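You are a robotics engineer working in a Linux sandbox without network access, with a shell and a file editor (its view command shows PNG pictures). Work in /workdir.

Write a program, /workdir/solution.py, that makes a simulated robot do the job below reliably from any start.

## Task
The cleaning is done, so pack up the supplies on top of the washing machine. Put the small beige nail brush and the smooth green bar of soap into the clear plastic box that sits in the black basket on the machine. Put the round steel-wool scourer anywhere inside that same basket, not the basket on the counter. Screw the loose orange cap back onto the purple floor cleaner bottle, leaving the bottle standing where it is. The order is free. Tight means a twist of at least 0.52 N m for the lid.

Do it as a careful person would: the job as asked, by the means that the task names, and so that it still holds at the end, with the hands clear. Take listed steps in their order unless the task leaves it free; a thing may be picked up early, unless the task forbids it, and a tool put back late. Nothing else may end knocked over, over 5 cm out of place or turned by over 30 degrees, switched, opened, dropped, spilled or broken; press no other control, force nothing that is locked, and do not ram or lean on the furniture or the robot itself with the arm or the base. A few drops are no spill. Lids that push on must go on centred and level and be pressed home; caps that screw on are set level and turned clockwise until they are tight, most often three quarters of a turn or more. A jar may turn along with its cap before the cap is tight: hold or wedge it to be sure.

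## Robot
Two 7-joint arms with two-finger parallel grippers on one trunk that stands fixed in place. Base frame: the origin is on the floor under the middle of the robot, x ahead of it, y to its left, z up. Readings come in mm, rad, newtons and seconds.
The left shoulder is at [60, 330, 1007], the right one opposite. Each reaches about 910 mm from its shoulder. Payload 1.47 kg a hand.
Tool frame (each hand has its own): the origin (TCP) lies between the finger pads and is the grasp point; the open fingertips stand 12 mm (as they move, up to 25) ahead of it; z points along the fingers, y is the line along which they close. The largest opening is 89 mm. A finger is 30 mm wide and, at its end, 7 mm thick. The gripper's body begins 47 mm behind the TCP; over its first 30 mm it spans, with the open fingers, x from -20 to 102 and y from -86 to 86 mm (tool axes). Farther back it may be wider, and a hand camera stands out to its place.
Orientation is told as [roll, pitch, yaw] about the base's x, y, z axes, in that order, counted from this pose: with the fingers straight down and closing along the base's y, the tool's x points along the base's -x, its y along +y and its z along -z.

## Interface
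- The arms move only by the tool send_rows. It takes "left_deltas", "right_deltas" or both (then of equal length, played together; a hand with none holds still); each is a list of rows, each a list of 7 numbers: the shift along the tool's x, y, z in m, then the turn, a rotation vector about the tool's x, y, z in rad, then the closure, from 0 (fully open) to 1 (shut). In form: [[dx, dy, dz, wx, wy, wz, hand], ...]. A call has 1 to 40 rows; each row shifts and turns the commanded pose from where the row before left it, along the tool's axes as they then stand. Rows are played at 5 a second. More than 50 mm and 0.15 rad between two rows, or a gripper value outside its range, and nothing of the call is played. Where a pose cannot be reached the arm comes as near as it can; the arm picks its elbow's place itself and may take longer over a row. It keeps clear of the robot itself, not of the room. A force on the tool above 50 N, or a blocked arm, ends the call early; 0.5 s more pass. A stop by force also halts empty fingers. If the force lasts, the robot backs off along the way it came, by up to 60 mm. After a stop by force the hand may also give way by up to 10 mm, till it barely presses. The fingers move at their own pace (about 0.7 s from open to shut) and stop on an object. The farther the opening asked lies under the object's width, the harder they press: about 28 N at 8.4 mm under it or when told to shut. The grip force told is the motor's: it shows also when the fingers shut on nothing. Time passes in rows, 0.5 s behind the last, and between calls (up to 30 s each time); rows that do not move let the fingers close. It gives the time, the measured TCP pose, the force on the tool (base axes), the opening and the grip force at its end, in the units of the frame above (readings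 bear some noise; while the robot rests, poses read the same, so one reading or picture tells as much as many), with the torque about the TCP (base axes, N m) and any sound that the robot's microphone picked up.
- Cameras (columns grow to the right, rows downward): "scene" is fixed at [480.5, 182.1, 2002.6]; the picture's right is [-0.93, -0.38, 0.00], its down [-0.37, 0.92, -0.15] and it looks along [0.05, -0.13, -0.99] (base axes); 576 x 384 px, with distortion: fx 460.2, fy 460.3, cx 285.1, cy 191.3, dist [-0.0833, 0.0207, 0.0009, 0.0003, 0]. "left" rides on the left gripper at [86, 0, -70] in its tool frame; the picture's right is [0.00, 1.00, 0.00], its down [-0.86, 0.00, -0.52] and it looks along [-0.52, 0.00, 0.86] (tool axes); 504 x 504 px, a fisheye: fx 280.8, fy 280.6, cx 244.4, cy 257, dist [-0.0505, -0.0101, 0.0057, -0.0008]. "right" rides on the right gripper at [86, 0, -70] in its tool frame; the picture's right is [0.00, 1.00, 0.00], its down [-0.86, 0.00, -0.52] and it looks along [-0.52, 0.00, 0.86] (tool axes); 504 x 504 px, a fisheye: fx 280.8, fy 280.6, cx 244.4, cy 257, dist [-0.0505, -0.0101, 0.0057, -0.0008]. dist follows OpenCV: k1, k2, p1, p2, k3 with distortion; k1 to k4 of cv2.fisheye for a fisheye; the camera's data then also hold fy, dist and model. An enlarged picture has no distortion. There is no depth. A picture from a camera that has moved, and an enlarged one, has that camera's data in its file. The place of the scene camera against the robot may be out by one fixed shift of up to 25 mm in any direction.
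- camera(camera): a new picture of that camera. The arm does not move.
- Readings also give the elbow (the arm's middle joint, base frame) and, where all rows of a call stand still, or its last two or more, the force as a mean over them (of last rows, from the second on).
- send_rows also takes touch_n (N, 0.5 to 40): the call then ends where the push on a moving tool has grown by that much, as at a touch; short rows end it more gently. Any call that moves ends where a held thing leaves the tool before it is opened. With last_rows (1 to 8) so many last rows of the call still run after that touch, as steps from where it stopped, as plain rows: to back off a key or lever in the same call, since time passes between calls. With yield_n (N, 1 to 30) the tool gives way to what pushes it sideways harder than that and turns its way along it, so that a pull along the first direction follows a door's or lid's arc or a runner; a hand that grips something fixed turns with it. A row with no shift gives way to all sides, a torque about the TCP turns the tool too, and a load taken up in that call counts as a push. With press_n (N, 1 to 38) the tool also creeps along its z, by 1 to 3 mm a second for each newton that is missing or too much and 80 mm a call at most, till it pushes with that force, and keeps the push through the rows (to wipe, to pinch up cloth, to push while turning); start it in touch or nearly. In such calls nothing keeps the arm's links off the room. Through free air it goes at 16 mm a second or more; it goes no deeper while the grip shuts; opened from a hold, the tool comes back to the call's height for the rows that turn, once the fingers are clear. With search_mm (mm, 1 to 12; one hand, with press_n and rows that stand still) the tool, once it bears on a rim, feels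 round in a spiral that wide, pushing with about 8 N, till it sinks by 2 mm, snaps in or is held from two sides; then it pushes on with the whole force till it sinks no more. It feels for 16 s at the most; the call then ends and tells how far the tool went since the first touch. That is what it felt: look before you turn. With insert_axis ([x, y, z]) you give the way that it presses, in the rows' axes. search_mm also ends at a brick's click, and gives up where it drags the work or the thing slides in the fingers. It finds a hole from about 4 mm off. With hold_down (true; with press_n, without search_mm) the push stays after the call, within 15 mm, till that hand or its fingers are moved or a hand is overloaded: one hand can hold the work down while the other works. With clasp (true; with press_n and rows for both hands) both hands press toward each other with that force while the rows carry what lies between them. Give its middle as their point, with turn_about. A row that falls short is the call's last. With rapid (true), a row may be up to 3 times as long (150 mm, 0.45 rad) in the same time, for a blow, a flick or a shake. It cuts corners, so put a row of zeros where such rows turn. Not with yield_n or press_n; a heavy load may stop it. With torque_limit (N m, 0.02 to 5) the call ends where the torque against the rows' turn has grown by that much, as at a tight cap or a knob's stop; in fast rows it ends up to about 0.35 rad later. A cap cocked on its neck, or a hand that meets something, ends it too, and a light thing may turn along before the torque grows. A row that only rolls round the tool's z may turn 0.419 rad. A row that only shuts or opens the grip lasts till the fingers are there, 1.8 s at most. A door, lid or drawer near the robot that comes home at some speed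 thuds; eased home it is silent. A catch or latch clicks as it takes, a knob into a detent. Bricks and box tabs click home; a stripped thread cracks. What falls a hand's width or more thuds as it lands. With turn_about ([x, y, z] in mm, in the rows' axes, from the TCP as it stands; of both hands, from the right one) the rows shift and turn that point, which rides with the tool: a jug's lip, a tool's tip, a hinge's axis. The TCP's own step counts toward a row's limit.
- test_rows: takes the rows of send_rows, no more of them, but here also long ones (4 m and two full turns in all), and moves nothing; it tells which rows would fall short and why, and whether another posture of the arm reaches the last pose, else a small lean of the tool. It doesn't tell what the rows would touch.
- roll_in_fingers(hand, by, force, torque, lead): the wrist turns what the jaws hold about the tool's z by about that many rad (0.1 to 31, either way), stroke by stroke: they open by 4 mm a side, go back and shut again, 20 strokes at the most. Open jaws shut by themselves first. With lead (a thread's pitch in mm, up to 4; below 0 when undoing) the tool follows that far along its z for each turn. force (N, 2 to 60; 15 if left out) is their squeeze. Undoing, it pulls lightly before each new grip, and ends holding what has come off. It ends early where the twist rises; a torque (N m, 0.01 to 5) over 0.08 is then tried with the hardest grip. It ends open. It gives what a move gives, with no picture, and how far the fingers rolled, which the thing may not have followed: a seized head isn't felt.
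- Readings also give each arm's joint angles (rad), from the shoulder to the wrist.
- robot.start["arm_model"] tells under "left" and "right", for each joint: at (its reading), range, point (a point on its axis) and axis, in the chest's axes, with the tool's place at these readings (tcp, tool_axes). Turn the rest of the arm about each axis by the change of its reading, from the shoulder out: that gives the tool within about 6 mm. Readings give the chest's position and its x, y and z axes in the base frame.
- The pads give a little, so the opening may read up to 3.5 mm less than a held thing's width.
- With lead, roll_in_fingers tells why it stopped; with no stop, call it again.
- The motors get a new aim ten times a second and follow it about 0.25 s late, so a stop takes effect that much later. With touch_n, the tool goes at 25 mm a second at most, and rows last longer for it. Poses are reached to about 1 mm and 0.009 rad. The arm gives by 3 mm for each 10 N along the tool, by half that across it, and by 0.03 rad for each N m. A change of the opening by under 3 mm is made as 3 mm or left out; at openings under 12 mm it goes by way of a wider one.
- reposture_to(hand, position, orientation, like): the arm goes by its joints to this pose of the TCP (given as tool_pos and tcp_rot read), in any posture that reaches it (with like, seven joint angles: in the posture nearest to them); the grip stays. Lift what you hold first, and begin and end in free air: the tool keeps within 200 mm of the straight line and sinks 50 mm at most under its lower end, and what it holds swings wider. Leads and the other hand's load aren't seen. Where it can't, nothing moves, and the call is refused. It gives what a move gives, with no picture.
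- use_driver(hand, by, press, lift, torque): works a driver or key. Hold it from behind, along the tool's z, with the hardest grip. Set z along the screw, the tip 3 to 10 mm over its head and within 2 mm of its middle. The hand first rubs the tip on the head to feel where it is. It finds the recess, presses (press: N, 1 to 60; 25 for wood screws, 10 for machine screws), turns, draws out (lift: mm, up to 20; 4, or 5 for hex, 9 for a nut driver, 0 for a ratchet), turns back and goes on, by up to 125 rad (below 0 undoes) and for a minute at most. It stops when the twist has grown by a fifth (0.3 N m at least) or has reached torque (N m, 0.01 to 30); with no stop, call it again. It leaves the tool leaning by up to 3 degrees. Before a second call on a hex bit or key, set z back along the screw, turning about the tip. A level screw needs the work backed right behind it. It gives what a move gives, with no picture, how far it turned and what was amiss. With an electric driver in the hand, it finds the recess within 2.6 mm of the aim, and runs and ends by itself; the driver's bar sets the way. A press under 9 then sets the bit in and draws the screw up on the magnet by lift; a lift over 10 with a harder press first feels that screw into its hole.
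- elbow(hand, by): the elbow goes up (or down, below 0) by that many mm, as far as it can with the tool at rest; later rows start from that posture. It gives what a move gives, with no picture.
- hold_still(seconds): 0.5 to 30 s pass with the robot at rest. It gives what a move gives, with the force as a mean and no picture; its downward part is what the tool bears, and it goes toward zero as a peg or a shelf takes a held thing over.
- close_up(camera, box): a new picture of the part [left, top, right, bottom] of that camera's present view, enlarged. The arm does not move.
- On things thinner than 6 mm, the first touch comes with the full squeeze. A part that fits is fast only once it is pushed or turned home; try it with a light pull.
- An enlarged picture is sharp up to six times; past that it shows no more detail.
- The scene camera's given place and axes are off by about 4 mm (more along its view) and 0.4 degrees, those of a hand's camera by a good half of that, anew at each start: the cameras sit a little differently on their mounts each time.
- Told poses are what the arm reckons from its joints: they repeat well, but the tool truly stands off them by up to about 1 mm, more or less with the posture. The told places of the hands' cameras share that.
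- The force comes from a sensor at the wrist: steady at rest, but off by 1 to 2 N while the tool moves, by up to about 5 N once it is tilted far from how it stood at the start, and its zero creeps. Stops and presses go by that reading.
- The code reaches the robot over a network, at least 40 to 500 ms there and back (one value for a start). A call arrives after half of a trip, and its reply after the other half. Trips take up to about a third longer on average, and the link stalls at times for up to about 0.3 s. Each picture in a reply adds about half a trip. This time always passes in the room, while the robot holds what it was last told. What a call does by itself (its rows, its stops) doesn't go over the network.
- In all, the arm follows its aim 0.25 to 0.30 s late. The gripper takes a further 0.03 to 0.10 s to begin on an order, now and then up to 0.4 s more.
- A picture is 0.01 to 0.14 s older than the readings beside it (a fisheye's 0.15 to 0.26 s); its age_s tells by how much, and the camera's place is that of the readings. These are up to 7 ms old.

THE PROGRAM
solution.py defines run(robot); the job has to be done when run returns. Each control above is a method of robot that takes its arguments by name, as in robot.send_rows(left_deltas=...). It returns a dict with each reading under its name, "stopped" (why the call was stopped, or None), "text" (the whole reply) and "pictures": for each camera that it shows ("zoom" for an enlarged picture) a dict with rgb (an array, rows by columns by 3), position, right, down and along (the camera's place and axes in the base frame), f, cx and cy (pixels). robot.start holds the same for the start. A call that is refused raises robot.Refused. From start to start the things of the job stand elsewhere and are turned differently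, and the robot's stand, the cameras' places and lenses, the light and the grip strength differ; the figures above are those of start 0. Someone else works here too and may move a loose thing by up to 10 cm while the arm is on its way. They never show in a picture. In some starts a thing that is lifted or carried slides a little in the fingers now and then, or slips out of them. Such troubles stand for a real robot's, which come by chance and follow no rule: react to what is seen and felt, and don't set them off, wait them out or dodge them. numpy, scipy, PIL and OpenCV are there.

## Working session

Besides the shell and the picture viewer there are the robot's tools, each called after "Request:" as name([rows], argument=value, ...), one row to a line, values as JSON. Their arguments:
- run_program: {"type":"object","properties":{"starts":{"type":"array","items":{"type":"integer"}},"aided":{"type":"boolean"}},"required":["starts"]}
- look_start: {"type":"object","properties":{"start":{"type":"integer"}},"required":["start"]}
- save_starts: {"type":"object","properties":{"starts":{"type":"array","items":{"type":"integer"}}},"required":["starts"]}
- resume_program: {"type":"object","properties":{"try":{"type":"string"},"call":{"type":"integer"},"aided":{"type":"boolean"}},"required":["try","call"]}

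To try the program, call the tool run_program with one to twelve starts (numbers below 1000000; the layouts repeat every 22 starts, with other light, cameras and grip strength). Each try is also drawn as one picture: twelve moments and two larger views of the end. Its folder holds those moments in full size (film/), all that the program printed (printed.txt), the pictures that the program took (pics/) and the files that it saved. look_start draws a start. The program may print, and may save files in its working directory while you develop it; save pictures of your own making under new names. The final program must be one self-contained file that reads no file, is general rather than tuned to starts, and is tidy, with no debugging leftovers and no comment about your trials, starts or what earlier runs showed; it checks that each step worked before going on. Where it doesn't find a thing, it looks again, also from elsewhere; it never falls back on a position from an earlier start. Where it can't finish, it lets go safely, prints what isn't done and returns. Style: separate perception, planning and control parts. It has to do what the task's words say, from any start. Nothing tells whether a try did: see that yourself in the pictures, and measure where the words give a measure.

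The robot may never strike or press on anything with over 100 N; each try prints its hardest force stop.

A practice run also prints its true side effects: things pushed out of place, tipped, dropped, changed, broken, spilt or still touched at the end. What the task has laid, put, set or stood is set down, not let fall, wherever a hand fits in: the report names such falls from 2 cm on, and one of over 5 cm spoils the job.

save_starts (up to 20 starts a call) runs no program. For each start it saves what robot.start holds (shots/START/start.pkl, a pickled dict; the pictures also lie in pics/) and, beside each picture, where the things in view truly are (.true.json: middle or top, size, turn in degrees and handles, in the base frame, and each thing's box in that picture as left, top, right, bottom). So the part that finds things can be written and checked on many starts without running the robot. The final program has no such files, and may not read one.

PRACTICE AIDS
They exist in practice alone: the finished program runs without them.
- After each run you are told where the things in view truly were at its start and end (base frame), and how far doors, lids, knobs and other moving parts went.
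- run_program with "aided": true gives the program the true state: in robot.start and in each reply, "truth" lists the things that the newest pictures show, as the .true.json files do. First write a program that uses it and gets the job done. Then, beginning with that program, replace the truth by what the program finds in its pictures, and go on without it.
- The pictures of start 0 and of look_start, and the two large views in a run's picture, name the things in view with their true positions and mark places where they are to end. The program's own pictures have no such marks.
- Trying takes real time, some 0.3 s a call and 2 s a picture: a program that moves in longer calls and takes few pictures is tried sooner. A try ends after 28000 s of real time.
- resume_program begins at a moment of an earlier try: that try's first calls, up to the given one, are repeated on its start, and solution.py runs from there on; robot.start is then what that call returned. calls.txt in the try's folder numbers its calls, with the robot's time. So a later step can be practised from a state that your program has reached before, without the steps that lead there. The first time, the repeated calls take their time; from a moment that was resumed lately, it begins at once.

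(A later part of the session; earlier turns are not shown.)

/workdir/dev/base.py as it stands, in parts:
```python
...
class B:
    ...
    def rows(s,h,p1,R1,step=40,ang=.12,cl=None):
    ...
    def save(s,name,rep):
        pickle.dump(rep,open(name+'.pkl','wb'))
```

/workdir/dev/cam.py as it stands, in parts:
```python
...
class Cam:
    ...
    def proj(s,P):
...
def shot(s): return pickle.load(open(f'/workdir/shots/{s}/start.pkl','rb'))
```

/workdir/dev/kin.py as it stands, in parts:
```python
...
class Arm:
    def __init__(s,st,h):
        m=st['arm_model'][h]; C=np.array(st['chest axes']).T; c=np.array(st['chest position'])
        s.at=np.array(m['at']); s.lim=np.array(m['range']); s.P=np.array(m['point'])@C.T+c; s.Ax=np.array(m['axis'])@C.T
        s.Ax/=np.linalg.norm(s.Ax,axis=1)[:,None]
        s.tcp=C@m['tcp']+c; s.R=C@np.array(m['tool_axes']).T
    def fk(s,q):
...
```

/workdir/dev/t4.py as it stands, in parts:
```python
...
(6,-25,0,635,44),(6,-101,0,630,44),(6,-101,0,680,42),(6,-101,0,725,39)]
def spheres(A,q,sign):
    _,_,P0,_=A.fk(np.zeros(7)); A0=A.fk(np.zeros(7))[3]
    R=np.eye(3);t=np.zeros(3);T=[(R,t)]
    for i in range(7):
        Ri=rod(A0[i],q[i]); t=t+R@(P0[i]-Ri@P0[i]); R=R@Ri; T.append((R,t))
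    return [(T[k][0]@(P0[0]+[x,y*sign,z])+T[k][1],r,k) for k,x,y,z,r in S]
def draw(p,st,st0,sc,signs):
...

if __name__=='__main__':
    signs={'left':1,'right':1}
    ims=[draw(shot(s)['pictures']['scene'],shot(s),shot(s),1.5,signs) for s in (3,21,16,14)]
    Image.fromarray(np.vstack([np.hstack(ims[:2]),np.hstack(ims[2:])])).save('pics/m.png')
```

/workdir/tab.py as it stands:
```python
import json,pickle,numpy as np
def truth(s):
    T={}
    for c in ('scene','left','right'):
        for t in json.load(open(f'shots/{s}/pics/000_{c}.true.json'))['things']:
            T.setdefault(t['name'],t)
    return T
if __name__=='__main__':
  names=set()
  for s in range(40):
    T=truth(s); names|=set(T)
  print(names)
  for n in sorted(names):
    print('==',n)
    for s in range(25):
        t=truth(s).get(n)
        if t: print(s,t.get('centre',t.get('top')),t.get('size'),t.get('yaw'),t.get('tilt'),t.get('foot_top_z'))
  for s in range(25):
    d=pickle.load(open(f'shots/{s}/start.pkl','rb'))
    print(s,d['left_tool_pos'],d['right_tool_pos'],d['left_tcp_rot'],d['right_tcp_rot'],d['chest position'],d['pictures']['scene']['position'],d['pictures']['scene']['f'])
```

View /workdir/pics/m.png

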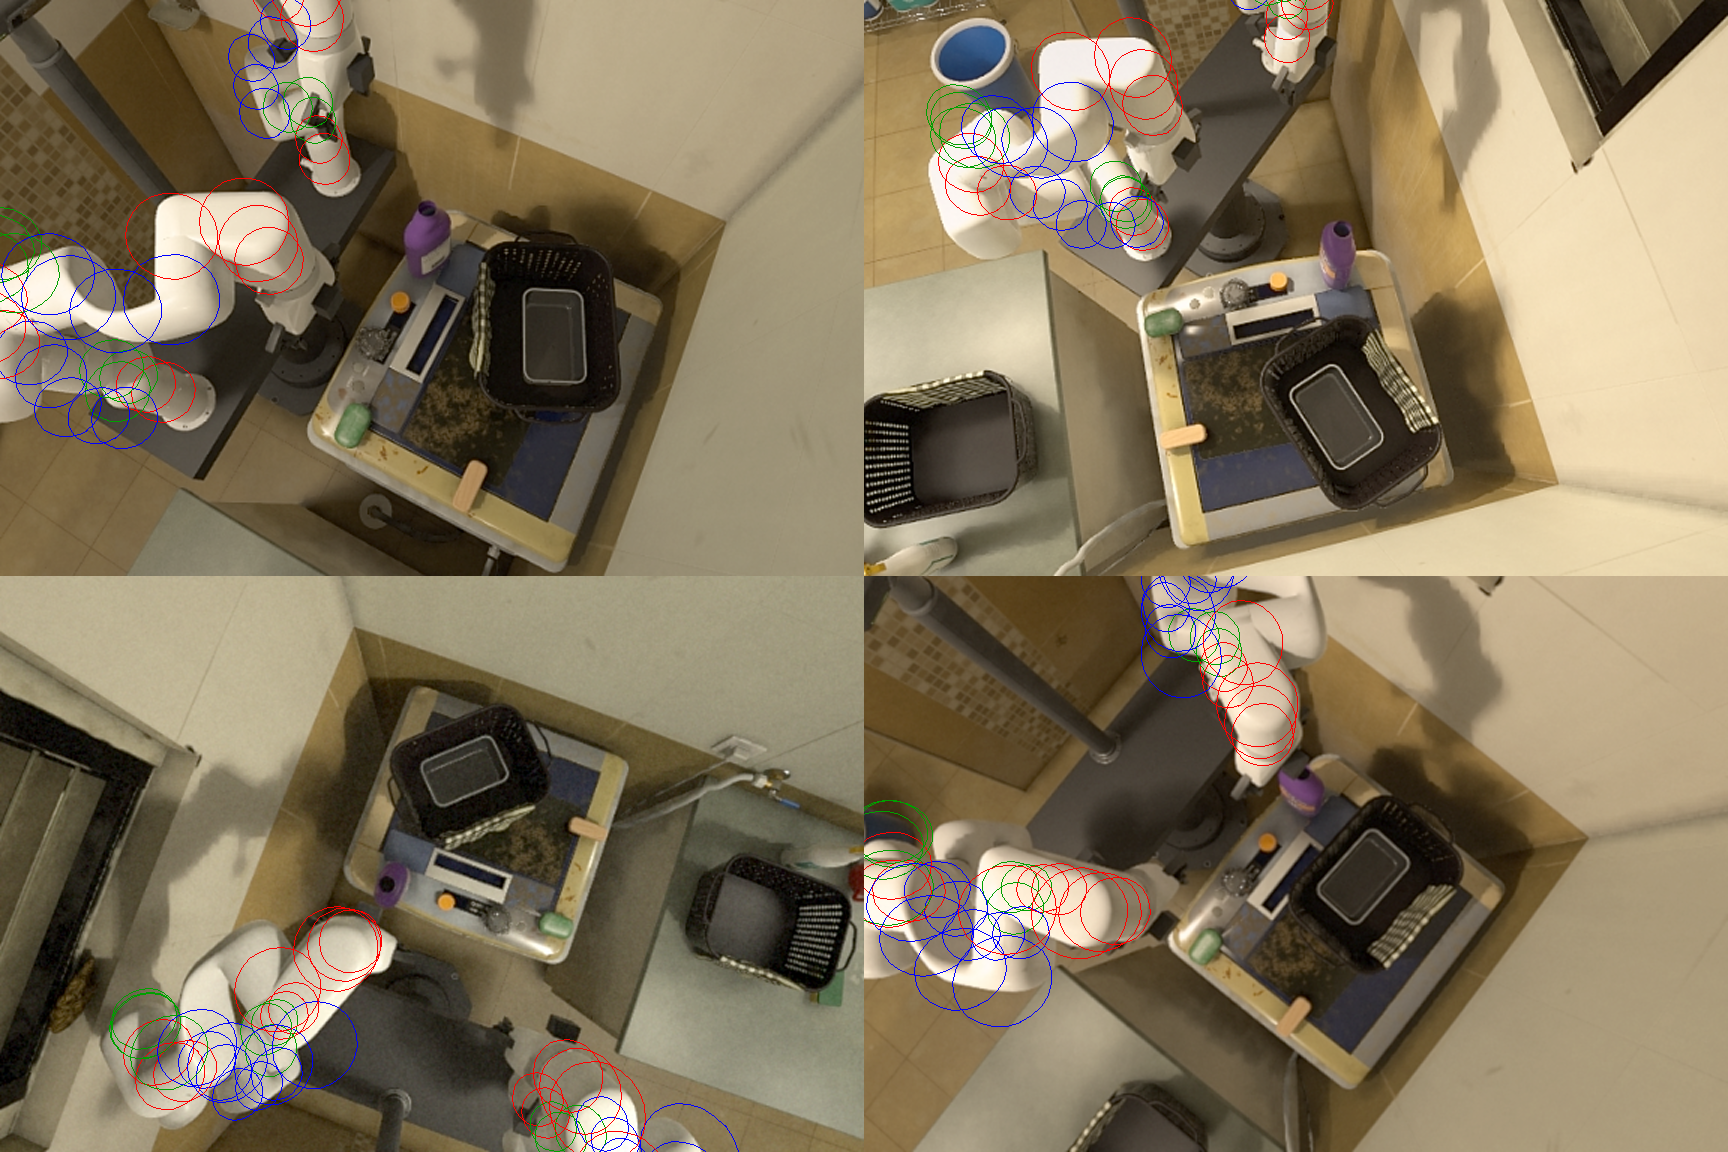

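```bash
cd /workdir; python3 - <<'E'
s=open('dev/t4.py').read()
a=s.index('S=[');b=s.index('def spheres')
s=s[:a]+'''S=[(0,0,0,-210,63),(0,0,0,-130,55),(1,0,0,-60,50),(1,0,0,0,50),(1,0,45,0,50),
(2,0,95,0,50),(2,0,95,60,42),(2,0,90,120,42),(2,0,45,140,46),(2,0,0,165,46),
(3,10,0,230,46),(3,52,0,293,46),(3,52,-40,293,46),
(4,52,-85,293,44),(4,15,-88,335,38),(4,-20,-80,385,38),(4,-25,-40,405,40),(4,-25,0,425,42),
(5,-25,0,475,42),(5,-25,-35,500,40),(5,-25,-75,530,32),(5,-25,-82,580,32),(5,-25,-70,635,42),
(6,-25,-15,635,42),(6,-60,0,635,44),(6,-101,0,630,42),(6,-101,0,680,40),(6,-101,0,725,39)]
'''+s[b:]
s=s[:s.index("if __name__")]+'''
if __name__=='__main__':
    signs={'left':-1,'right':1}
    ims=[draw(shot(s)['pictures']['scene'],shot(s),shot(s),1.4,signs) for s in (3,16,14)]
    r=pickle.load(open('runs/005_start18/sc.pkl','rb'))
    r2=pickle.load(open('runs/005_start18/side.pkl','rb'))
    im=draw(r2['pictures']['zoom'],r2['st'],shot(18),1.0,signs); c=np.zeros_like(ims[0]); c[:504,:504]=im; ims.append(c)
    Image.fromarray(np.vstack([np.hstack(ims[:2]),np.hstack(ims[2:])])).save('pics/m.png')
'''
open('dev/t4.py','w').write(s)
E
python3 dev/t4.py
```

```text
(no output)
```

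View /workdir/pics/m.png

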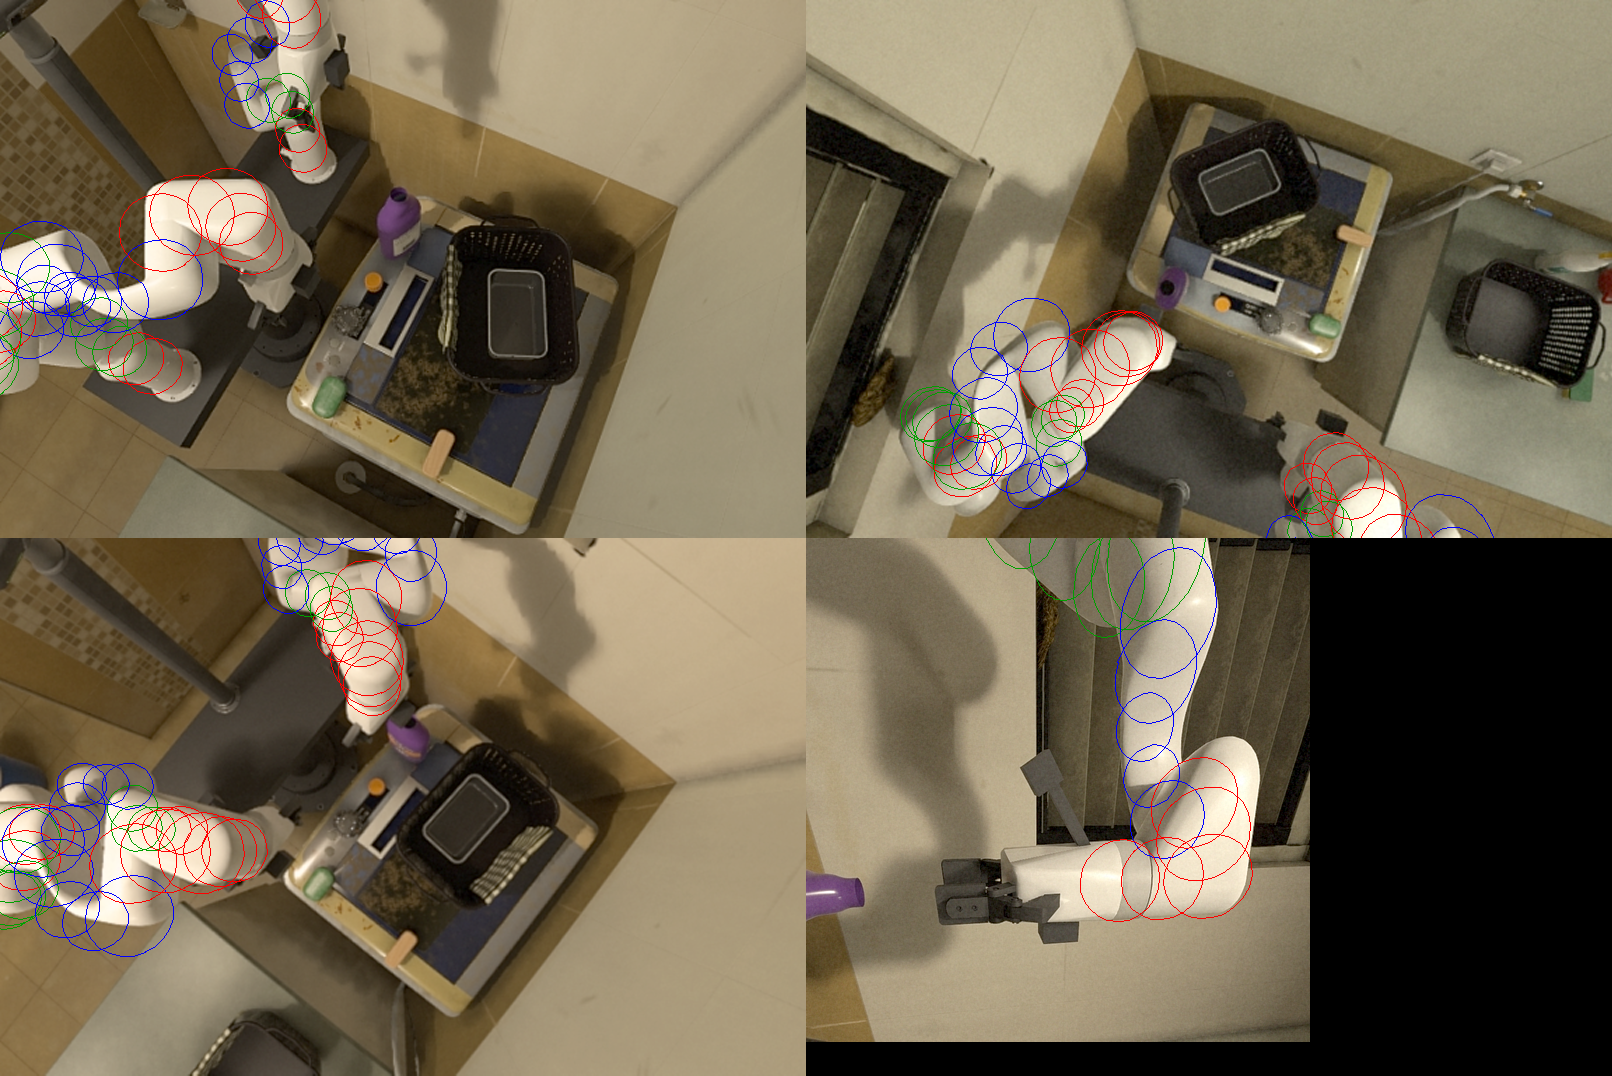

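```bash
cd /workdir
cat > dev/t5.py <<'E'
import sys; sys.path.insert(0,'dev')
from cam import *; from kin import *
from PIL import Image
def rect(c,ctr,yaw,z,hu,hv,res,g=20):
    V,U=np.meshgrid(np.arange(-hv,hv,res),np.arange(-hu,hu,res),indexing='ij')
    a=np.radians(yaw); P=np.stack([ctr[0]+U*np.cos(a)-V*np.sin(a),ctr[1]+U*np.sin(a)+V*np.cos(a),0*U+z],-1)
    uv=c.proj(P).astype(np.float32); im=cv2.remap(c.rgb,uv[...,0],uv[...,1],cv2.INTER_CUBIC)
    im=(255*np.clip(im/200.,0,1)**.5).astype(np.uint8)
    for v in range(-(hv//g)*g,hv,g):
        y=int((v+hv)/res); im[y,::6]=(0,255,255); cv2.putText(im,str(v),(0,y),0,.35,(255,255,0))
    for u in range(-(hu//g)*g,hu,g):
        x=int((u+hu)/res); im[::6,x]=(0,255,255); cv2.putText(im,str(u),(x-12,10),0,.33,(255,255,0))
    return im
if __name__=='__main__':
    c=Cam(pickle.load(open('runs/003_start0/z0.pkl','rb'))['pictures']['zoom'])
    c2=Cam(pickle.load(open('runs/003_start0/l1z.pkl','rb'))['pictures']['zoom']); print(c2.o)
    a=rect(c,(676,195),167,996,205,145,.5);b=rect(c2,(676,195),167,856,205,145,.5)
    d=rect(c2,(668,173),167,920,102,72,.25,10);e=rect(c2,(668,173),167,858,102,72,.25,10)
    Image.fromarray(np.vstack([np.hstack([a,b])[:,:1632],np.hstack([d,e])])).save('pics/m.png')
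E
python3 dev/t5.py
```

```text
[ 588.   190.2 1244.2]
```

View /workdir/pics/m.png

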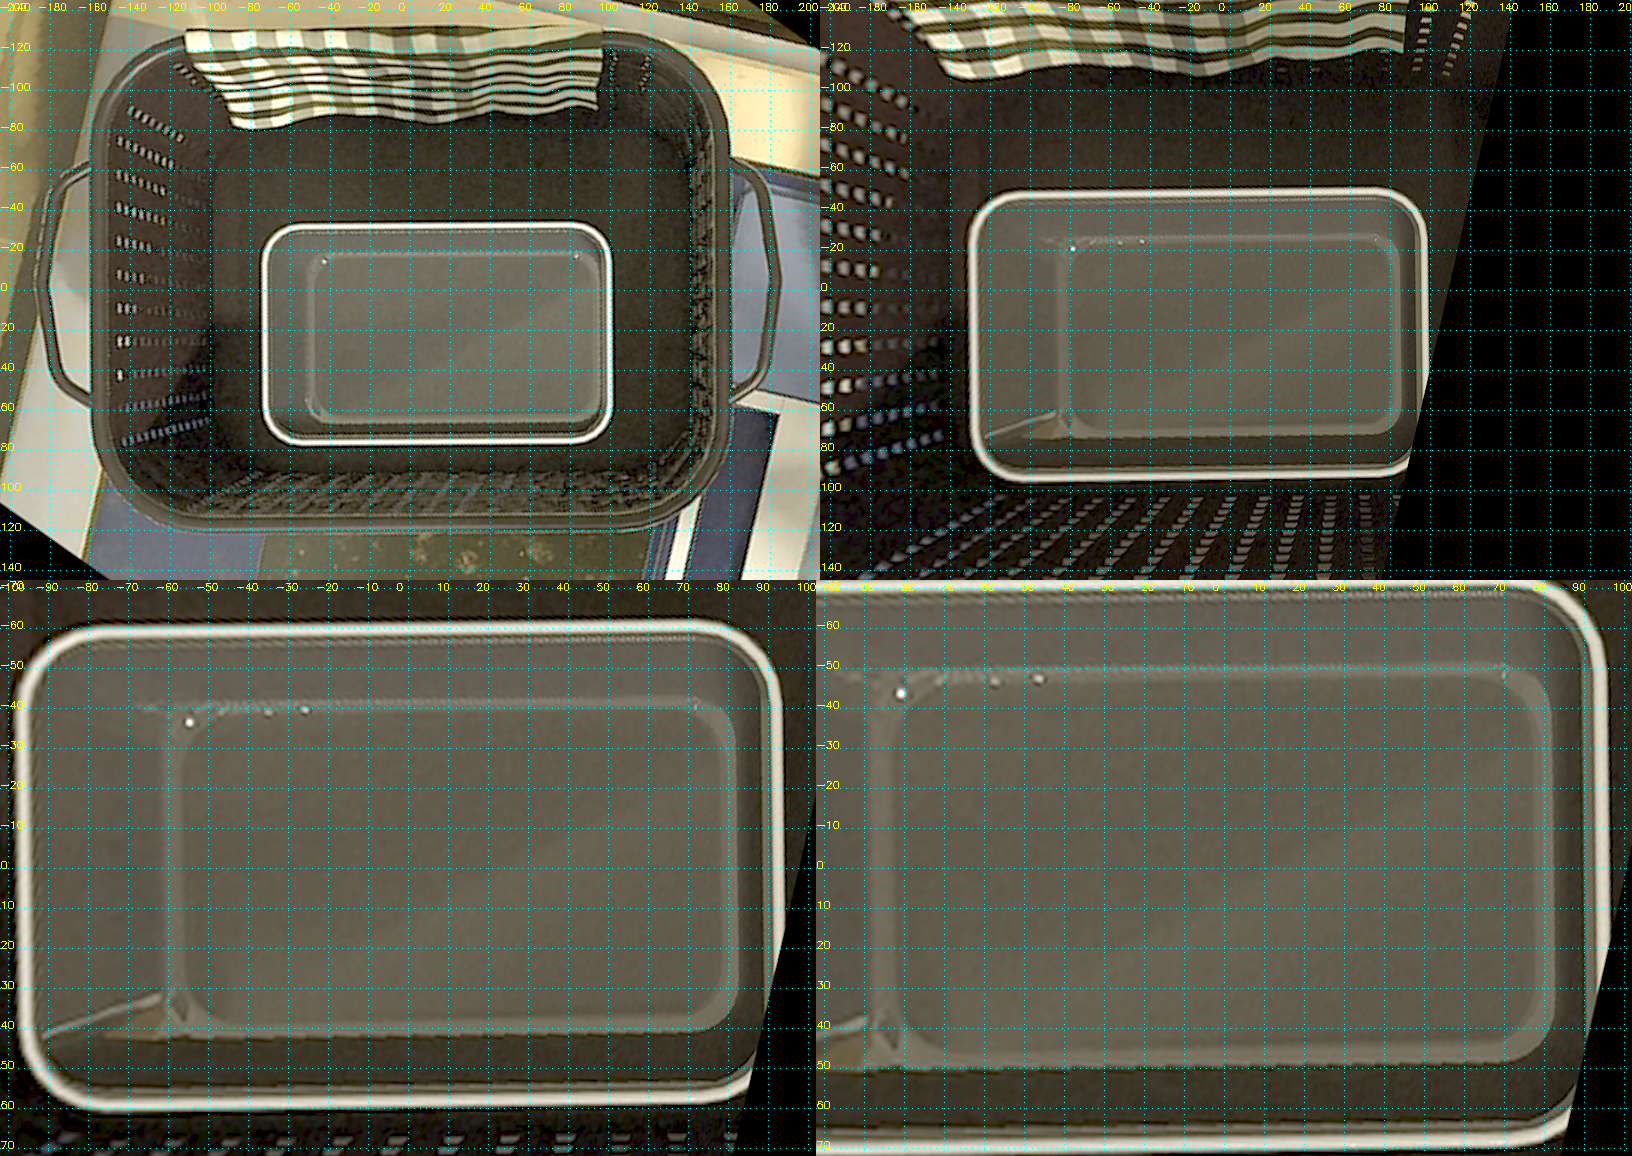

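```bash
cd /workdir
mkdir -p src; cat > src/a_head.py <<'E'
"""Pack up the cleaning supplies on the washing machine and cap the floor cleaner.

Parts: what is known of the things, geometry, perception, planning, control, and the job itself.
Lengths are in mm, angles in rad, forces in N, and everything is in the robot's base frame.
"""
import itertools
from dataclasses import dataclass, field

import cv2
import numpy as np
from scipy import ndimage, optimize
from scipy.spatial.transform import Rotation

HANDS = ("left", "right")
E
cat > src/b_things.py <<'E'


# ======================================================================================
# What the things are like
# ======================================================================================

TOP_Z = 850.0                          # height of the machine's top
MACHINE_HALF = (280.0, 297.0)          # half its depth (front to back) and half its width
BACK_GAP, SIDE_GAP = 45.0, 170.0       # room between it and the walls behind it and to its left
COUNTER_GAP, COUNTER_Z = 90.0, 1130.0  # room to its right, and the height of the clutter there

BOX_FLOOR_Z, BOX_RIM_Z = 858.0, 920.0
BOX_FLOOR_HALF, BOX_RIM_HALF, BOX_CORNER = (84.5, 49.5), (94.5, 59.5), 20.0
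BASKET_FLOOR_Z, BASKET_RIM_Z = 855.0, 996.0
BASKET_FLOOR_HALF, BASKET_RIM_HALF, BASKET_CORNER = (138.0, 102.0), (156.0, 120.0), 58.0
BASKET_HANDLE_REACH = 191.0

NECK_Z, NECK_RADIUS = 1098.0, 17.5
# height above the machine, half-width and half-thickness of the bottle
BOTTLE_PROFILE = np.array([(0, 46, 28), (20, 50, 31), (150, 50, 31), (190, 42, 28), (220, 20, 19), (248, 17.5, 17.5)], float)


@dataclass(frozen=True)
class Shape:
    """A small thing as it lies: a slab with rounded corners."""
    length: float
    width: float
    height: float
    corner: float

    @property
    def round(self):
        return self.length == self.width


SHAPES = {"soap": Shape(87, 57, 30, 20), "brush": Shape(95, 36, 34, 11),
          "scourer": Shape(74, 74, 35, 37), "cap": Shape(40, 40, 24, 20)}
E
cat > src/c_geometry.py <<'E'


# ======================================================================================
# Geometry
# ======================================================================================

X, Y, Z = np.eye(3)
FINGERS_DOWN = np.diag([-1.0, 1.0, -1.0])


def turn(axis, angle):
    """Rotation matrices about one unit axis, for an angle or an array of angles."""
    k = np.cross(np.eye(3), axis)
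    angle = np.asarray(angle, float)[..., None, None]
    return np.eye(3) + np.sin(angle) * k + (1 - np.cos(angle)) * (k @ k)


def tool_axes(yaw, pitch=0.0, roll=0.0):
    """Tool orientation over a thing whose length lies along yaw: pitched about the closing line, then rolled."""
    return turn(Z, yaw) @ turn(X, roll) @ turn(Y, pitch) @ FINGERS_DOWN


def rotation_between(start, end):
    """Rotation vector(s), in base axes, that take one orientation to another."""
    return Rotation.from_matrix(end @ np.swapaxes(start, -1, -2)).as_rotvec()


def wrap(angle, period=2 * np.pi):
    return (angle + period / 2) % period - period / 2


def unit(vector):
    return vector / np.linalg.norm(vector, axis=-1, keepdims=True)


def outline_distance(u, v, half_u, half_v, corner):
    """Signed distance from a rounded rectangle's outline; below zero inside."""
    du, dv = np.abs(u) - half_u + corner, np.abs(v) - half_v + corner
    return np.hypot(np.maximum(du, 0), np.maximum(dv, 0)) + np.minimum(np.maximum(du, dv), 0) - corner


def outline(half_u, half_v, corner, spacing):
    """Evenly spaced points on a rounded rectangle, and its outward normals there."""
    angles = np.concatenate([np.linspace(k, k + 1, 12) for k in range(4)]) * np.pi / 2
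    signs = np.repeat([(1, 1), (-1, 1), (-1, -1), (1, -1)], 12, axis=0)
    normals = np.stack([np.cos(angles), np.sin(angles)], 1)
    dense = np.hstack([signs * (half_u - corner, half_v - corner) + corner * normals, normals])
    dense = np.vstack([dense, dense[:1]])
    along = np.r_[0, np.cumsum(np.linalg.norm(np.diff(dense[:, :2], axis=0), axis=1) + 1e-9)]
    at = np.linspace(0, along[-1], int(np.ceil(along[-1] / spacing)), endpoint=False)
    even = np.stack([np.interp(at, along, column) for column in dense.T], 1)
    return even[:, :2], unit(even[:, 2:])


@dataclass(frozen=True)
class Place:
    """Where something stands, seen from above, and the height of what it stands on."""
    x: float
    y: float
    yaw: float = 0.0
    z: float = TOP_Z

    @property
    def xy(self):
        return np.array([self.x, self.y])

    def local(self, points):
        """Coordinates of points along and across this place's direction."""
        dx, dy = points[..., 0] - self.x, points[..., 1] - self.y
        c, s = np.cos(self.yaw), np.sin(self.yaw)
        return c * dx + s * dy, c * dy - s * dx

    def point(self, u, v, z):
        """Base-frame point(s) at u along and v across this place's direction, at height z."""
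        c, s = np.cos(self.yaw), np.sin(self.yaw)
        return np.stack(np.broadcast_arrays(self.x + c * u - s * v, self.y + s * u + c * v, z), -1).astype(float)

    def shifted(self, u, v, yaw=0.0, z=None):
        x, y, _ = self.point(u, v, 0.0)
        return Place(float(x), float(y), self.yaw + yaw, self.z if z is None else z)
E
cat > src/e1_kinematics.py <<'E'


# ======================================================================================
# Planning: the robot's body
# ======================================================================================

OPEN_WIDTH = 88.8
JOINT_MARGIN = 0.12     # the arm swings its elbow about once a joint nears its stop
LEAST_ELBOW_BEND = 0.68

# Balls that cover the right arm (the left is its mirror image): the number of joints that move
# the ball, its place from the shoulder with all joints at zero, and its radius.
ARM_BALLS = np.array([
    (0, 0, 0, -210, 63), (0, 0, 0, -130, 55), (1, 0, 0, -60, 50), (1, 0, 0, 0, 50), (1, 0, 45, 0, 50),
    (2, 0, 95, 0, 50), (2, 0, 95, 60, 44), (2, 0, 90, 120, 44), (2, 0, 45, 140, 46), (2, 0, 0, 165, 46),
    (3, 10, 0, 230, 46), (3, 52, 0, 293, 48), (3, 52, -40, 293, 48),
    (4, 52, -85, 293, 45), (4, 15, -88, 335, 40), (4, -20, -80, 385, 40), (4, -25, -40, 405, 40), (4, -25, 0, 425, 42),
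    (5, -25, 0, 475, 42), (5, -25, -35, 500, 40), (5, -25, -75, 530, 34), (5, -25, -82, 580, 34), (5, -25, -68, 635, 44),
    (6, -25, -20, 635, 42), (6, -25, 20, 635, 44), (6, -62, 5, 635, 44), (6, -101, 0, 630, 42), (6, -101, 0, 680, 40)], float)

# Balls that cover the gripper's body, the box on its back and its camera, in the tool frame.
HAND_BALLS = np.array(
    [(0, y, -66, 21) for y in (-32, -11, 11, 32)] + [(0, y, -88, 30) for y in (-23, 0, 23)]
    + [(0, y, -116, 37) for y in (-14, 14)] + [(0, 0, z, 39) for z in (-145, -168, -190)]
    + [(-47, y, z, 10) for y in (-9, 9) for z in (-85, -104)]
    + [(50, 0, -112, 8), (68, 0, -99, 9), (93, 0, -80, 20)], float)
CAMERA_IN_TOOL = np.array([86.0, 0.0, -70.0])


def tip_reach(width):
    """How far the fingertips stand ahead of the TCP at this opening; they swing on links."""
    return np.sqrt(57.7 ** 2 - (width / 2 - 8) ** 2) - 32.2


def hand_balls(width):
    """Balls that cover a gripper at this opening, in the tool frame; the fingers' come first."""
    behind = np.r_[2.5:40:6.0, 44:80:5.0]
    outward = np.interp(behind, (0, 7, 9, 40, 46, 60, 76), (7, 7, 13, 13, 17, 31, 45)) - 2.5
    fingers = [(x, side * (width / 2 + out), tip_reach(width) - back, 2.5)
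               for back, out in zip(behind, outward) for x in (-12.5, 0, 12.5) for side in (-1, 1)]
    return np.vstack([fingers, HAND_BALLS])


class Arm:
    """One arm's kinematics. Postures are arrays of seven joint angles, with any leading axes."""

    def __init__(self, start, hand):
        model = start["arm_model"][hand]
        chest_axes, chest = np.array(start["chest axes"]), np.array(start["chest position"])
        self.hand, self.side = hand, 1.0 if hand == "right" else -1.0
        self.limits = np.array(model["range"]) + (JOINT_MARGIN, -JOINT_MARGIN)
        self.limits[3, 0] = LEAST_ELBOW_BEND
        self.points = np.array(model["point"]) @ chest_axes + chest
        self.axes = unit(np.array(model["axis"]) @ chest_axes)
        self.tcp = np.array(model["tcp"]) @ chest_axes + chest
        self.tool_frame = Rotation.from_matrix((np.array(model["tool_axes"]) @ chest_axes).T).as_matrix()
        self.tcp, self.tool_frame, self.points, self.axes = self.chain(-np.array(model["at"]))
        self.shoulder = self.points[0]
        self.ball_link = ARM_BALLS[:, 0].astype(int)
        self.ball_home = self.shoulder + ARM_BALLS[:, 1:4] * (1, self.side, 1)

    def links(self, q):
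        """Rotation and shift of each link, from the fixed base out to the hand."""
        spin = [np.broadcast_to(np.eye(3), q.shape[:-1] + (3, 3))]
        shift = [np.zeros(q.shape[:-1] + (3,))]
        for joint in range(7):
            spin.append(spin[-1] @ turn(self.axes[joint], q[..., joint]))
            shift.append(shift[-1] + (spin[-2] - spin[-1]) @ self.points[joint])
        return np.stack(spin, -3), np.stack(shift, -2)

    def chain(self, q):
        """TCP, tool orientation, and a point on and the direction of each joint's axis."""
        spin, shift = self.links(q)
        points = np.einsum("...kij,kj->...ki", spin[..., :7, :, :], self.points) + shift[..., :7, :]
        axes = np.einsum("...kij,kj->...ki", spin[..., :7, :, :], self.axes)
        return spin[..., 7, :, :] @ self.tcp + shift[..., 7, :], spin[..., 7, :, :] @ self.tool_frame, points, axes

    def tool(self, q):
        return self.chain(q)[:2]

    def balls(self, q):
        """Centres of the balls that cover the arm up to its wrist."""
        spin, shift = self.links(q)
        return np.einsum("...kij,kj->...ki", spin[..., self.ball_link, :, :], self.ball_home) + shift[..., self.ball_link, :]

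    def follow(self, q, position, axes, steps=4, hold_swivel=False):
        """Least joint motion from postures q (n, 7) to tool poses, as the arm itself follows rows."""
        q = q.copy()
        for step in range(steps + 1):
            tcp, frame, points, directions = self.chain(q)
            error = np.hstack([(position - tcp) / 300, rotation_between(frame, axes)])
            if step == steps:
                break
            jacobian = np.concatenate([np.cross(directions, tcp[:, None] - points) / 300, directions], 2)
            if hold_swivel:
                jacobian[:, 2] = 0
            gram = np.swapaxes(jacobian, 1, 2) @ jacobian + 1e-4 * np.eye(6)
            change = (jacobian @ np.linalg.solve(gram, error[..., None]))[..., 0]
            q += change / np.maximum(1, np.abs(change).max(1, keepdims=True) / 0.5)
        return q, np.abs(error).max(1) < 2e-3

    def allowed(self, q):
        return np.all((q > self.limits[:, 0]) & (q < self.limits[:, 1]), -1)

    def postures(self, position, axes, swivels=(0.0, -0.4, 0.4), wrists=((0.0, 1.4),)):
        """Elbow-up postures that reach the given tool poses: (index of the pose, posture) as two arrays."""
        options = np.array([(swivel, *wrist) for swivel in swivels for wrist in wrists])
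        index = np.repeat(np.arange(len(position)), len(options))
        options = np.tile(options, (len(position), 1))
        wrist = (position - 247 * axes[..., 2] - self.shoulder)[index]
        near = np.linalg.norm(wrist, axis=1) < 730
        index, options, wrist = index[near], options[near], wrist[near]
        if not len(index):
            return index, np.zeros((0, 7))
        q = np.zeros((len(index), 7))
        q[:, 0] = self.side * np.arctan2(wrist[:, 1], wrist[:, 0]) - 0.7 * options[:, 0]
        q[:, 1], q[:, 3] = 0.3, 1.4
        q[:, [2, 4, 5]] = options
        _, frame, _, directions = self.chain(q)
        wanted = axes[index][..., 0]
        q[:, 6] = np.arctan2((np.cross(frame[..., 0], wanted) * directions[:, 6]).sum(1), (frame[..., 0] * wanted).sum(1))
        q, reached = self.follow(q, position[index], axes[index], steps=14, hold_swivel=True)
        q = wrap(q)
        good = reached & self.allowed(q)
        return index[good], q[good]

    def trace(self, q, stops, step=22.0):
        """Postures (n, samples, 7) along straight tool paths through stops, and which paths the arm can follow."""
        position, axes = self.tool(q)
        path, good = [q], np.ones(len(q), bool)
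        for end, end_axes in stops:
            spin = rotation_between(axes, end_axes)
            count = int(np.ceil(max(np.linalg.norm(end - position, axis=-1).max() / step,
                                    np.linalg.norm(spin, axis=-1).max() / 0.15, 1)))
            for share in np.arange(1, count + 1) / count:
                q, reached = self.follow(q, position + share * (end - position),
                                         Rotation.from_rotvec(share * spin).as_matrix() @ axes, steps=3)
                good &= reached & self.allowed(q)
                path.append(q)
            position, axes = end, end_axes
        return np.stack(path, 1), good
E
cat > src/e2_world.py <<'E'


# ======================================================================================
# Planning: obstacles and free moves
# ======================================================================================

ARM_MARGIN = 14.0       # kept round the arm's links on top of any clearance asked for the hand


@dataclass
class World:
    """What is known of the scene."""
    machine: Place
    box: Place = None
    basket: Place = None     # its v axis points to the side where the cloth hangs
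    bottle: Place = None
    things: dict = field(default_factory=dict)

    def room_gap(self, points):
        """Distance from the walls, the counter beside the machine and the robot's camera mast."""
        u, v = self.machine.local(points)
        walls = np.minimum(MACHINE_HALF[0] + BACK_GAP - u, MACHINE_HALF[1] + SIDE_GAP - v)
        counter = np.maximum(np.maximum(v + MACHINE_HALF[1] + COUNTER_GAP, -MACHINE_HALF[0] - u), points[..., 2] - COUNTER_Z)
        return np.minimum(np.minimum(walls, counter), np.hypot(points[..., 0] + 150, points[..., 1]) - 60)

    def top_gap(self, points):
        u, v = self.machine.local(points)
        return np.maximum(outline_distance(u, v, *MACHINE_HALF, 30.0), points[..., 2] - TOP_Z)

    def basket_gap(self, points):
        u, v = self.basket.local(points)
        z = points[..., 2]
        wall = tub_wall_gap(u, v, z, BASKET_FLOOR_Z, BASKET_RIM_Z, BASKET_FLOOR_HALF, BASKET_RIM_HALF, BASKET_CORNER) - 4
        handle_middle = (BASKET_HANDLE_REACH + BASKET_RIM_HALF[0]) / 2
        handles = np.maximum(outline_distance(np.abs(u) - handle_middle, v, BASKET_HANDLE_REACH - handle_middle, 62, 10),
                             np.abs(z - BASKET_RIM_Z + 8) - 10)
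        return np.minimum(wall, handles)

    def box_gap(self, points):
        u, v = self.box.local(points)
        floor_half = np.add(BOX_FLOOR_HALF, 2)
        return tub_wall_gap(u, v, points[..., 2], BOX_FLOOR_Z, BOX_RIM_Z, floor_half, BOX_RIM_HALF, BOX_CORNER) - 2

    def bottle_gap(self, points):
        u, v = self.bottle.local(points)
        height = points[..., 2] - TOP_Z
        half_u, half_v = (np.interp(height, BOTTLE_PROFILE[:, 0], BOTTLE_PROFILE[:, k]) for k in (1, 2))
        return above_or_beside(outline_distance(u, v, half_u, half_v, 0.9 * half_v), points[..., 2] - NECK_Z - 6)

    def thing_gap(self, name, points):
        place, shape = self.things[name], SHAPES[name]
        beside = outline_distance(*place.local(points), shape.length / 2, shape.width / 2, shape.corner)
        return above_or_beside(beside, points[..., 2] - place.z - shape.height)

    def gap(self, points, ignore=()):
        """Distance of points from the nearest obstacle that is not named in ignore."""
        gap = self.room_gap(points)
        if "top" not in ignore:
            gap = np.minimum(gap, self.top_gap(points))
        low = points[..., 2] < NECK_Z + 120
        near, gaps = points[low], [gap[low]]
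        for name, measure in (("basket", self.basket_gap), ("box", self.box_gap), ("bottle", self.bottle_gap)):
            if getattr(self, name) is not None and name not in ignore:
                gaps.append(measure(near))
        gaps += [self.thing_gap(name, near) for name in self.things if name not in ignore]
        gap[low] = np.min(gaps, 0)
        return gap


def above_or_beside(beside, above):
    return np.hypot(np.maximum(beside, 0), np.maximum(above, 0)) + np.minimum(np.maximum(beside, above), 0)


def tub_wall_gap(u, v, z, floor_z, rim_z, floor_half, rim_half, corner):
    """Distance from the middle of the flaring wall of an open tub."""
    half_u, half_v = (np.interp(z, (floor_z, rim_z), (floor_half[k], rim_half[k])) for k in (0, 1))
    return np.hypot(outline_distance(u, v, half_u, half_v, corner), np.maximum(z - rim_z, 0))


def carried(balls, position, axes):
    """Base-frame centres of tool-frame balls at the given tool poses."""
    return position[..., None, :] + balls[:, :3] @ np.swapaxes(axes, -1, -2)


def ball_gap(centres, radii, other_centres, other_radii):
    """Least distance between two sets of balls."""
    squared = ((centres ** 2).sum(-1)[..., :, None] + (other_centres ** 2).sum(-1)[..., None, :]
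               - 2 * centres @ np.swapaxes(other_centres, -1, -2))
    return (np.sqrt(np.maximum(squared, 0)) - radii[:, None] - other_radii).min((-1, -2))


def coarse(balls):
    """Fewer and larger balls for checks of the robot against itself."""
    small = balls[balls[:, 3] < 8][::7] + (0, 0, 0, 9)
    return np.vstack([small, balls[balls[:, 3] >= 8]])


class Space:
    """The free space of one arm while the other stands still."""

    def __init__(self, world, arm, other_balls):
        self.world, self.arm, self.other = world, arm, other_balls

    def hand_gap(self, position, axes, balls, ignore=()):
        """Clearance of what rides on the tool (balls in the tool frame) from the scene."""
        return (self.world.gap(carried(balls, position, axes), ignore) - balls[:, 3]).min(-1)

    def arm_gap(self, q, balls):
        """Clearance of the links from the scene, and of links and hand from the robot itself, less ARM_MARGIN."""
        link, radii = self.arm.ball_link, ARM_BALLS[:, 4]
        links, balls = self.arm.balls(q), coarse(balls)
        hand = carried(balls, *self.arm.tool(q))
        moving, inner, outer = link > 1, link < 3, link > 5
        gap = (self.world.gap(links[..., moving, :]) - radii[moving]).min(-1)
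        gap = np.minimum(gap, ball_gap(hand, balls[:, 3], links[..., link < 6, :], radii[link < 6]) + 8)
        gap = np.minimum(gap, ball_gap(links[..., outer, :], radii[outer], links[..., inner, :], radii[inner]))
        own, own_radii = np.concatenate([links[..., moving, :], hand], -2), np.r_[radii[moving], balls[:, 3]]
        return np.minimum(gap, ball_gap(own, own_radii, self.other[:, :3], self.other[:, 3])) - ARM_MARGIN

    def route(self, start, goal, balls, clearance=28.0, over_machine=False):
        """Postures to go through in free air, by straight joint moves, to get to the goal; or None."""
        def slack(q):
            position, axes = self.arm.tool(q)
            return np.stack([self.hand_gap(position, axes, balls) - clearance, self.arm_gap(q, balls) - 6], -1)

        least = np.minimum(slack(np.array([start, goal])).min(0) - 3, 0)

        def free(a, b):
            count = int(np.ceil((np.abs(b - a) @ (700, 700, 450, 500, 280, 280, 110)) / 20)) + 2
            q = np.linspace(a, b, count)
            if over_machine:
                u, v = self.world.machine.local(self.arm.tool(np.vstack([q, start, goal]))[0])
                outside = outline_distance(u, v, *MACHINE_HALF, 30.0)
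                if outside.max() > max(outside[-2:].max() + 5, -60):
                    return False
            return bool(np.all(slack(q[::5]) >= least) and np.all(slack(q) >= least))

        if free(start, goal):
            return [goal]
        random = np.random.default_rng(0)
        vias = start + random.uniform(-0.05, 1.05, (400, 1)) * (goal - start)
        vias += random.normal(size=(400, 7)) * (0.4, 0.4, 0.2, 0.45, 0.3, 0.4, 0.6) * random.uniform(0.3, 1.3, (400, 1))
        vias = vias[self.arm.allowed(vias)]
        vias = vias[np.all(slack(vias) >= 0, -1)]
        vias = vias[np.argsort(joint_distance(start, vias) + joint_distance(vias, goal))][:90]
        from_start, to_goal = [], []
        for via in vias:
            reached, leads_on = free(start, via), free(via, goal)
            if reached and leads_on:
                return [via, goal]
            from_start += [via] * reached
            to_goal += [via] * leads_on
        for first, second in itertools.product(from_start[:12], to_goal[:12]):
            if free(first, second):
                return [first, second, goal]
        return None


def joint_distance(a, b):
    return np.linalg.norm((b - a) * (1.5, 1.5, 1.0, 1.2, 0.8, 0.8, 0.3), axis=-1)
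E
cat > src/f1_control.py <<'E'


# ======================================================================================
# Control
# ======================================================================================

class Trouble(Exception):
    """A step did not go as planned."""


class Body:
    """The robot's controls, with its latest readings."""

    def __init__(self, robot):
        self.robot = robot
        self.readings = dict(robot.start)
        self.arms = {hand: Arm(robot.start, hand) for hand in HANDS}
        self.closure = dict.fromkeys(HANDS, 0.0)

    def call(self, control, **arguments):
        try:
            reply = getattr(self.robot, control)(**arguments)
        except self.robot.Refused as refusal:
            raise Trouble(f"{control} was refused: {refusal}") from None
        self.readings.update(reply)
        return reply

    def pose(self, hand):
        axes = Rotation.from_euler("xyz", self.readings[f"{hand}_tcp_rot"]).as_matrix() @ FINGERS_DOWN
        return np.array(self.readings[f"{hand}_tool_pos"], float), axes

    def joints(self, hand):
        return np.array(self.readings[f"{hand}_joint angles"], float)

    def width(self, hand):
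        return float(self.readings[f"{hand}_gripper_width"])

    def force(self, hand):
        return np.array(self.readings[f"{hand}_wrist_force"], float)

    def balls(self, hand):
        """Balls (centre, radius) that cover one arm and its gripper as they stand."""
        gripper = coarse(hand_balls(self.width(hand)))
        centres = np.vstack([self.arms[hand].balls(self.joints(hand)), carried(gripper, *self.pose(hand))])
        return np.column_stack([centres, np.r_[ARM_BALLS[:, 4], gripper[:, 3]]])

    def send(self, hand, rows, **options):
        """Play rows; gives the reason if they were cut short."""
        for first in range(0, len(rows), 40):
            batch = [[float(value) for value in row] for row in rows[first:first + 40]]
            stopped = self.call("send_rows", **{f"{hand}_deltas": batch}, **options)["stopped"]
            if stopped:
                return stopped
        return None

    def glide(self, hand, stops, step=25.0, **options):
        """Move the tool in straight lines through the given poses; gives the reason if it was stopped."""
        position, axes = self.pose(hand)
        rows = []
        for end, end_axes in stops:
            spin = axes.T @ rotation_between(axes, end_axes)
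            count = int(np.ceil(max(np.linalg.norm(end - position) / step, np.linalg.norm(spin) / 0.12, 1)))
            for _ in range(count):
                rows.append([*(axes.T @ (end - position) / count / 1000), *(spin / count), self.closure[hand]])
                axes = axes @ Rotation.from_rotvec(spin / count).as_matrix()
            position = end
        return self.send(hand, rows, **options)

    def shift(self, hand, by, **options):
        position, axes = self.pose(hand)
        return self.glide(hand, [(position + by, axes)], **options)

    def set_opening(self, hand, width):
        self.closure[hand] = float(np.clip(1 - width / OPEN_WIDTH, 0, 1))
        return self.send(hand, [[0, 0, 0, 0, 0, 0, self.closure[hand]]])

    def repose(self, hand, q):
        """Go to a posture by the joints; gives the reason if it was stopped."""
        position, axes = self.arms[hand].tool(q)
        angles = Rotation.from_matrix(axes @ FINGERS_DOWN).as_euler("xyz")
        return self.call("reposture_to", hand=hand, position=position.tolist(), orientation=angles.tolist(),
                         like=q.tolist())["stopped"]
E
cat > probe.sh <<'E'
#!/bin/bash
cd /workdir; cat $(ls src/*.py | grep -v z_run) dev/aid.py "$1" > solution.py; python3 -m py_compile solution.py
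E
chmod +x probe.sh
cat > dev/aid.py <<'E'


# ---- dev aids
import pickle, time as _time
np.set_printoptions(precision=2, suppress=True, linewidth=160)
NAMES={'soap':'bar of soap','brush':'nail brush','scourer':'steel scourer','cap':'lid','box':'clear box','basket':'spare basket','bottle':'cleaner bottle'}
def true_of(truth,name):
    for t in truth:
        if t['name']==NAMES[name]:
            c=t.get('centre',t.get('top')); return Place(c[0],c[1],np.radians(t['yaw']))
def true_world(truth):
    b=true_of(truth,'brush'); yaw=b.yaw-np.pi/2
    m=Place(b.x,b.y,yaw).shifted(625-690,22+210)
    w=World(m,true_of(truth,'box'),true_of(truth,'basket'),true_of(truth,'bottle'))
    if w.basket.local(w.box.xy)[1]>0: w.basket=w.basket.shifted(0,0,np.pi)
    for n in SHAPES:
        p=true_of(truth,n)
        if p: w.things[n]=p
    if 'cap' not in w.things: w.things['cap']=m.shifted(400-625,60-22)
    return w
def dump(name,o): pickle.dump(o,open(name+'.pkl','wb'))
def other(h): return 'left' if h=='right' else 'right'
WRISTS=((0,1.4),(0,-.6),(1.5,1.),(-1.5,1.),(2.6,.8),(-2.6,.8))
def goto(body,w,h,p,R,balls=None,wrists=WRISTS,clearance=28):
    sp=Space(w,body.arms[h],body.balls(other(h))); balls=hand_balls(body.width(h)) if balls is None else balls
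    i,q=sp.arm.postures(np.array([p],float),np.array([R]),wrists=wrists)
    if not len(q): print('no ik',h,p); return False
    g=sp.arm_gap(q,balls); q=q[g>0]
    if not len(q): print('no clear',h,p,g); return False
    q=q[np.argsort(joint_distance(body.joints(h),q))]
    for c in q[:3]:
        t=_time.time(); r=sp.route(body.joints(h),c,balls,clearance)
        if r is None: print('no route'); continue
        for v in r:
            t0=body.readings['time_s']; q0=body.joints(h); s=body.repose(h,v)
            print('repose',h,s,'dt %.1f'%(body.readings['time_s']-t0),'dq',v-q0,'err',body.joints(h)-v,body.pose(h)[0]-sp.arm.tool(v)[0])
        return True
    return False
E
cat dev/cam.py > dev/p1.py; cat >> dev/p1.py <<'E'
def run(robot):
    body=Body(robot); w=true_world(robot.start['truth'])
    def zoom(h,name,pt,half):
        cam=Cam(robot.camera(camera=h)['pictures'][h]); u=cam.proj(pt)
        r=robot.close_up(camera=h,box=[int(np.clip(v,0,504)) for v in (u[0]-half,u[1]-half,u[0]+half,u[1]+half)]); dump(name,r)
    b=w.bottle
    goto(body,w,'right',[b.x-20,b.y-260,1090],tool_axes(np.pi/2+np.pi,1.05)) 
    print(body.readings['text'])
    zoom('right','bottle',[b.x,b.y,985],135)
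    zoom('right','neck',[b.x,b.y,1075],45)
    s=w.things['brush']
    if goto(body,w,'right',[s.x-150,s.y,940],tool_axes(0,-.7)): zoom('right','brush',[s.x,s.y,867],70)
    s=w.things['soap']
    if goto(body,w,'right',[s.x-130,s.y+40,950],tool_axes(0,-.7)): zoom('right','soap',[s.x,s.y,867],80);  zoom('right','scourer',[*w.things['scourer'].xy,867],70)
E
./probe.sh dev/p1.py; cat > dev/t6.py <<'E'
import sys,json; sys.path.insert(0,'/workdir'); 
from solution import *
import tab
st=shot(1); T=list(tab.truth(1).values()); w=true_world(T); print(w)
class R: start=st
body=Body(R); b=w.bottle
sp=Space(w,body.arms['right'],body.balls('left'))
for p,Rm in (([b.x-20,b.y-260,1090],tool_axes(np.pi/2+np.pi,1.05)),([540,-210,940],tool_axes(0,-.7)),([309,-172,950],tool_axes(0,-.7))):
    t=_time.time(); i,q=sp.arm.postures(np.array([p],float),np.array([Rm]),wrists=WRISTS); print(q,sp.arm_gap(q,hand_balls(89)),sp.hand_gap(*sp.arm.tool(q),hand_balls(89)),_time.time()-t, Rm[:,0],Rm[:,2])
    t=_time.time(); print(sp.route(body.joints('right'),q[0],hand_balls(89)),_time.time()-t)
E
python3 dev/t6.py
```

```text
World(machine=Place(x=625.0, y=22.0, yaw=np.float64(0.0), z=850.0), box=Place(x=713.0, y=96.0, yaw=np.float64(-2.4958208303518914), z=850.0), basket=Place(x=700.0, y=116.0, yaw=np.float64(0.6457718232379017), z=850.0), bottle=Place(x=394.0, y=190.0, yaw=np.float64(0.0), z=850.0), things={'soap': Place(x=439.0, y=-212.0, yaw=np.float64(1.6057029118347832), z=850.0), 'brush': Place(x=690.0, y=-210.0, yaw=np.float64(1.5707963267948966), z=850.0), 'scourer': Place(x=388.0, y=-30.0, yaw=np.float64(0.5759586531581288), z=850.0), 'cap': Place(x=400.0, y=60.0, yaw=np.float64(0.0), z=850.0)})Traceback (most recent call last):
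  File "/workdir/dev/t6.py", line 9, in <module>
    t=_time.time(); i,q=sp.arm.postures(np.array([p],float),np.array([Rm]),wrists=WRISTS); print(q,sp.arm_gap(q,hand_balls(89)),sp.hand_gap(*sp.arm.tool(q),hand_balls(89)),_time.time()-t, Rm[:,0],Rm[:,2])
      ^^^^^
NameError: name '_time' is not defined
```

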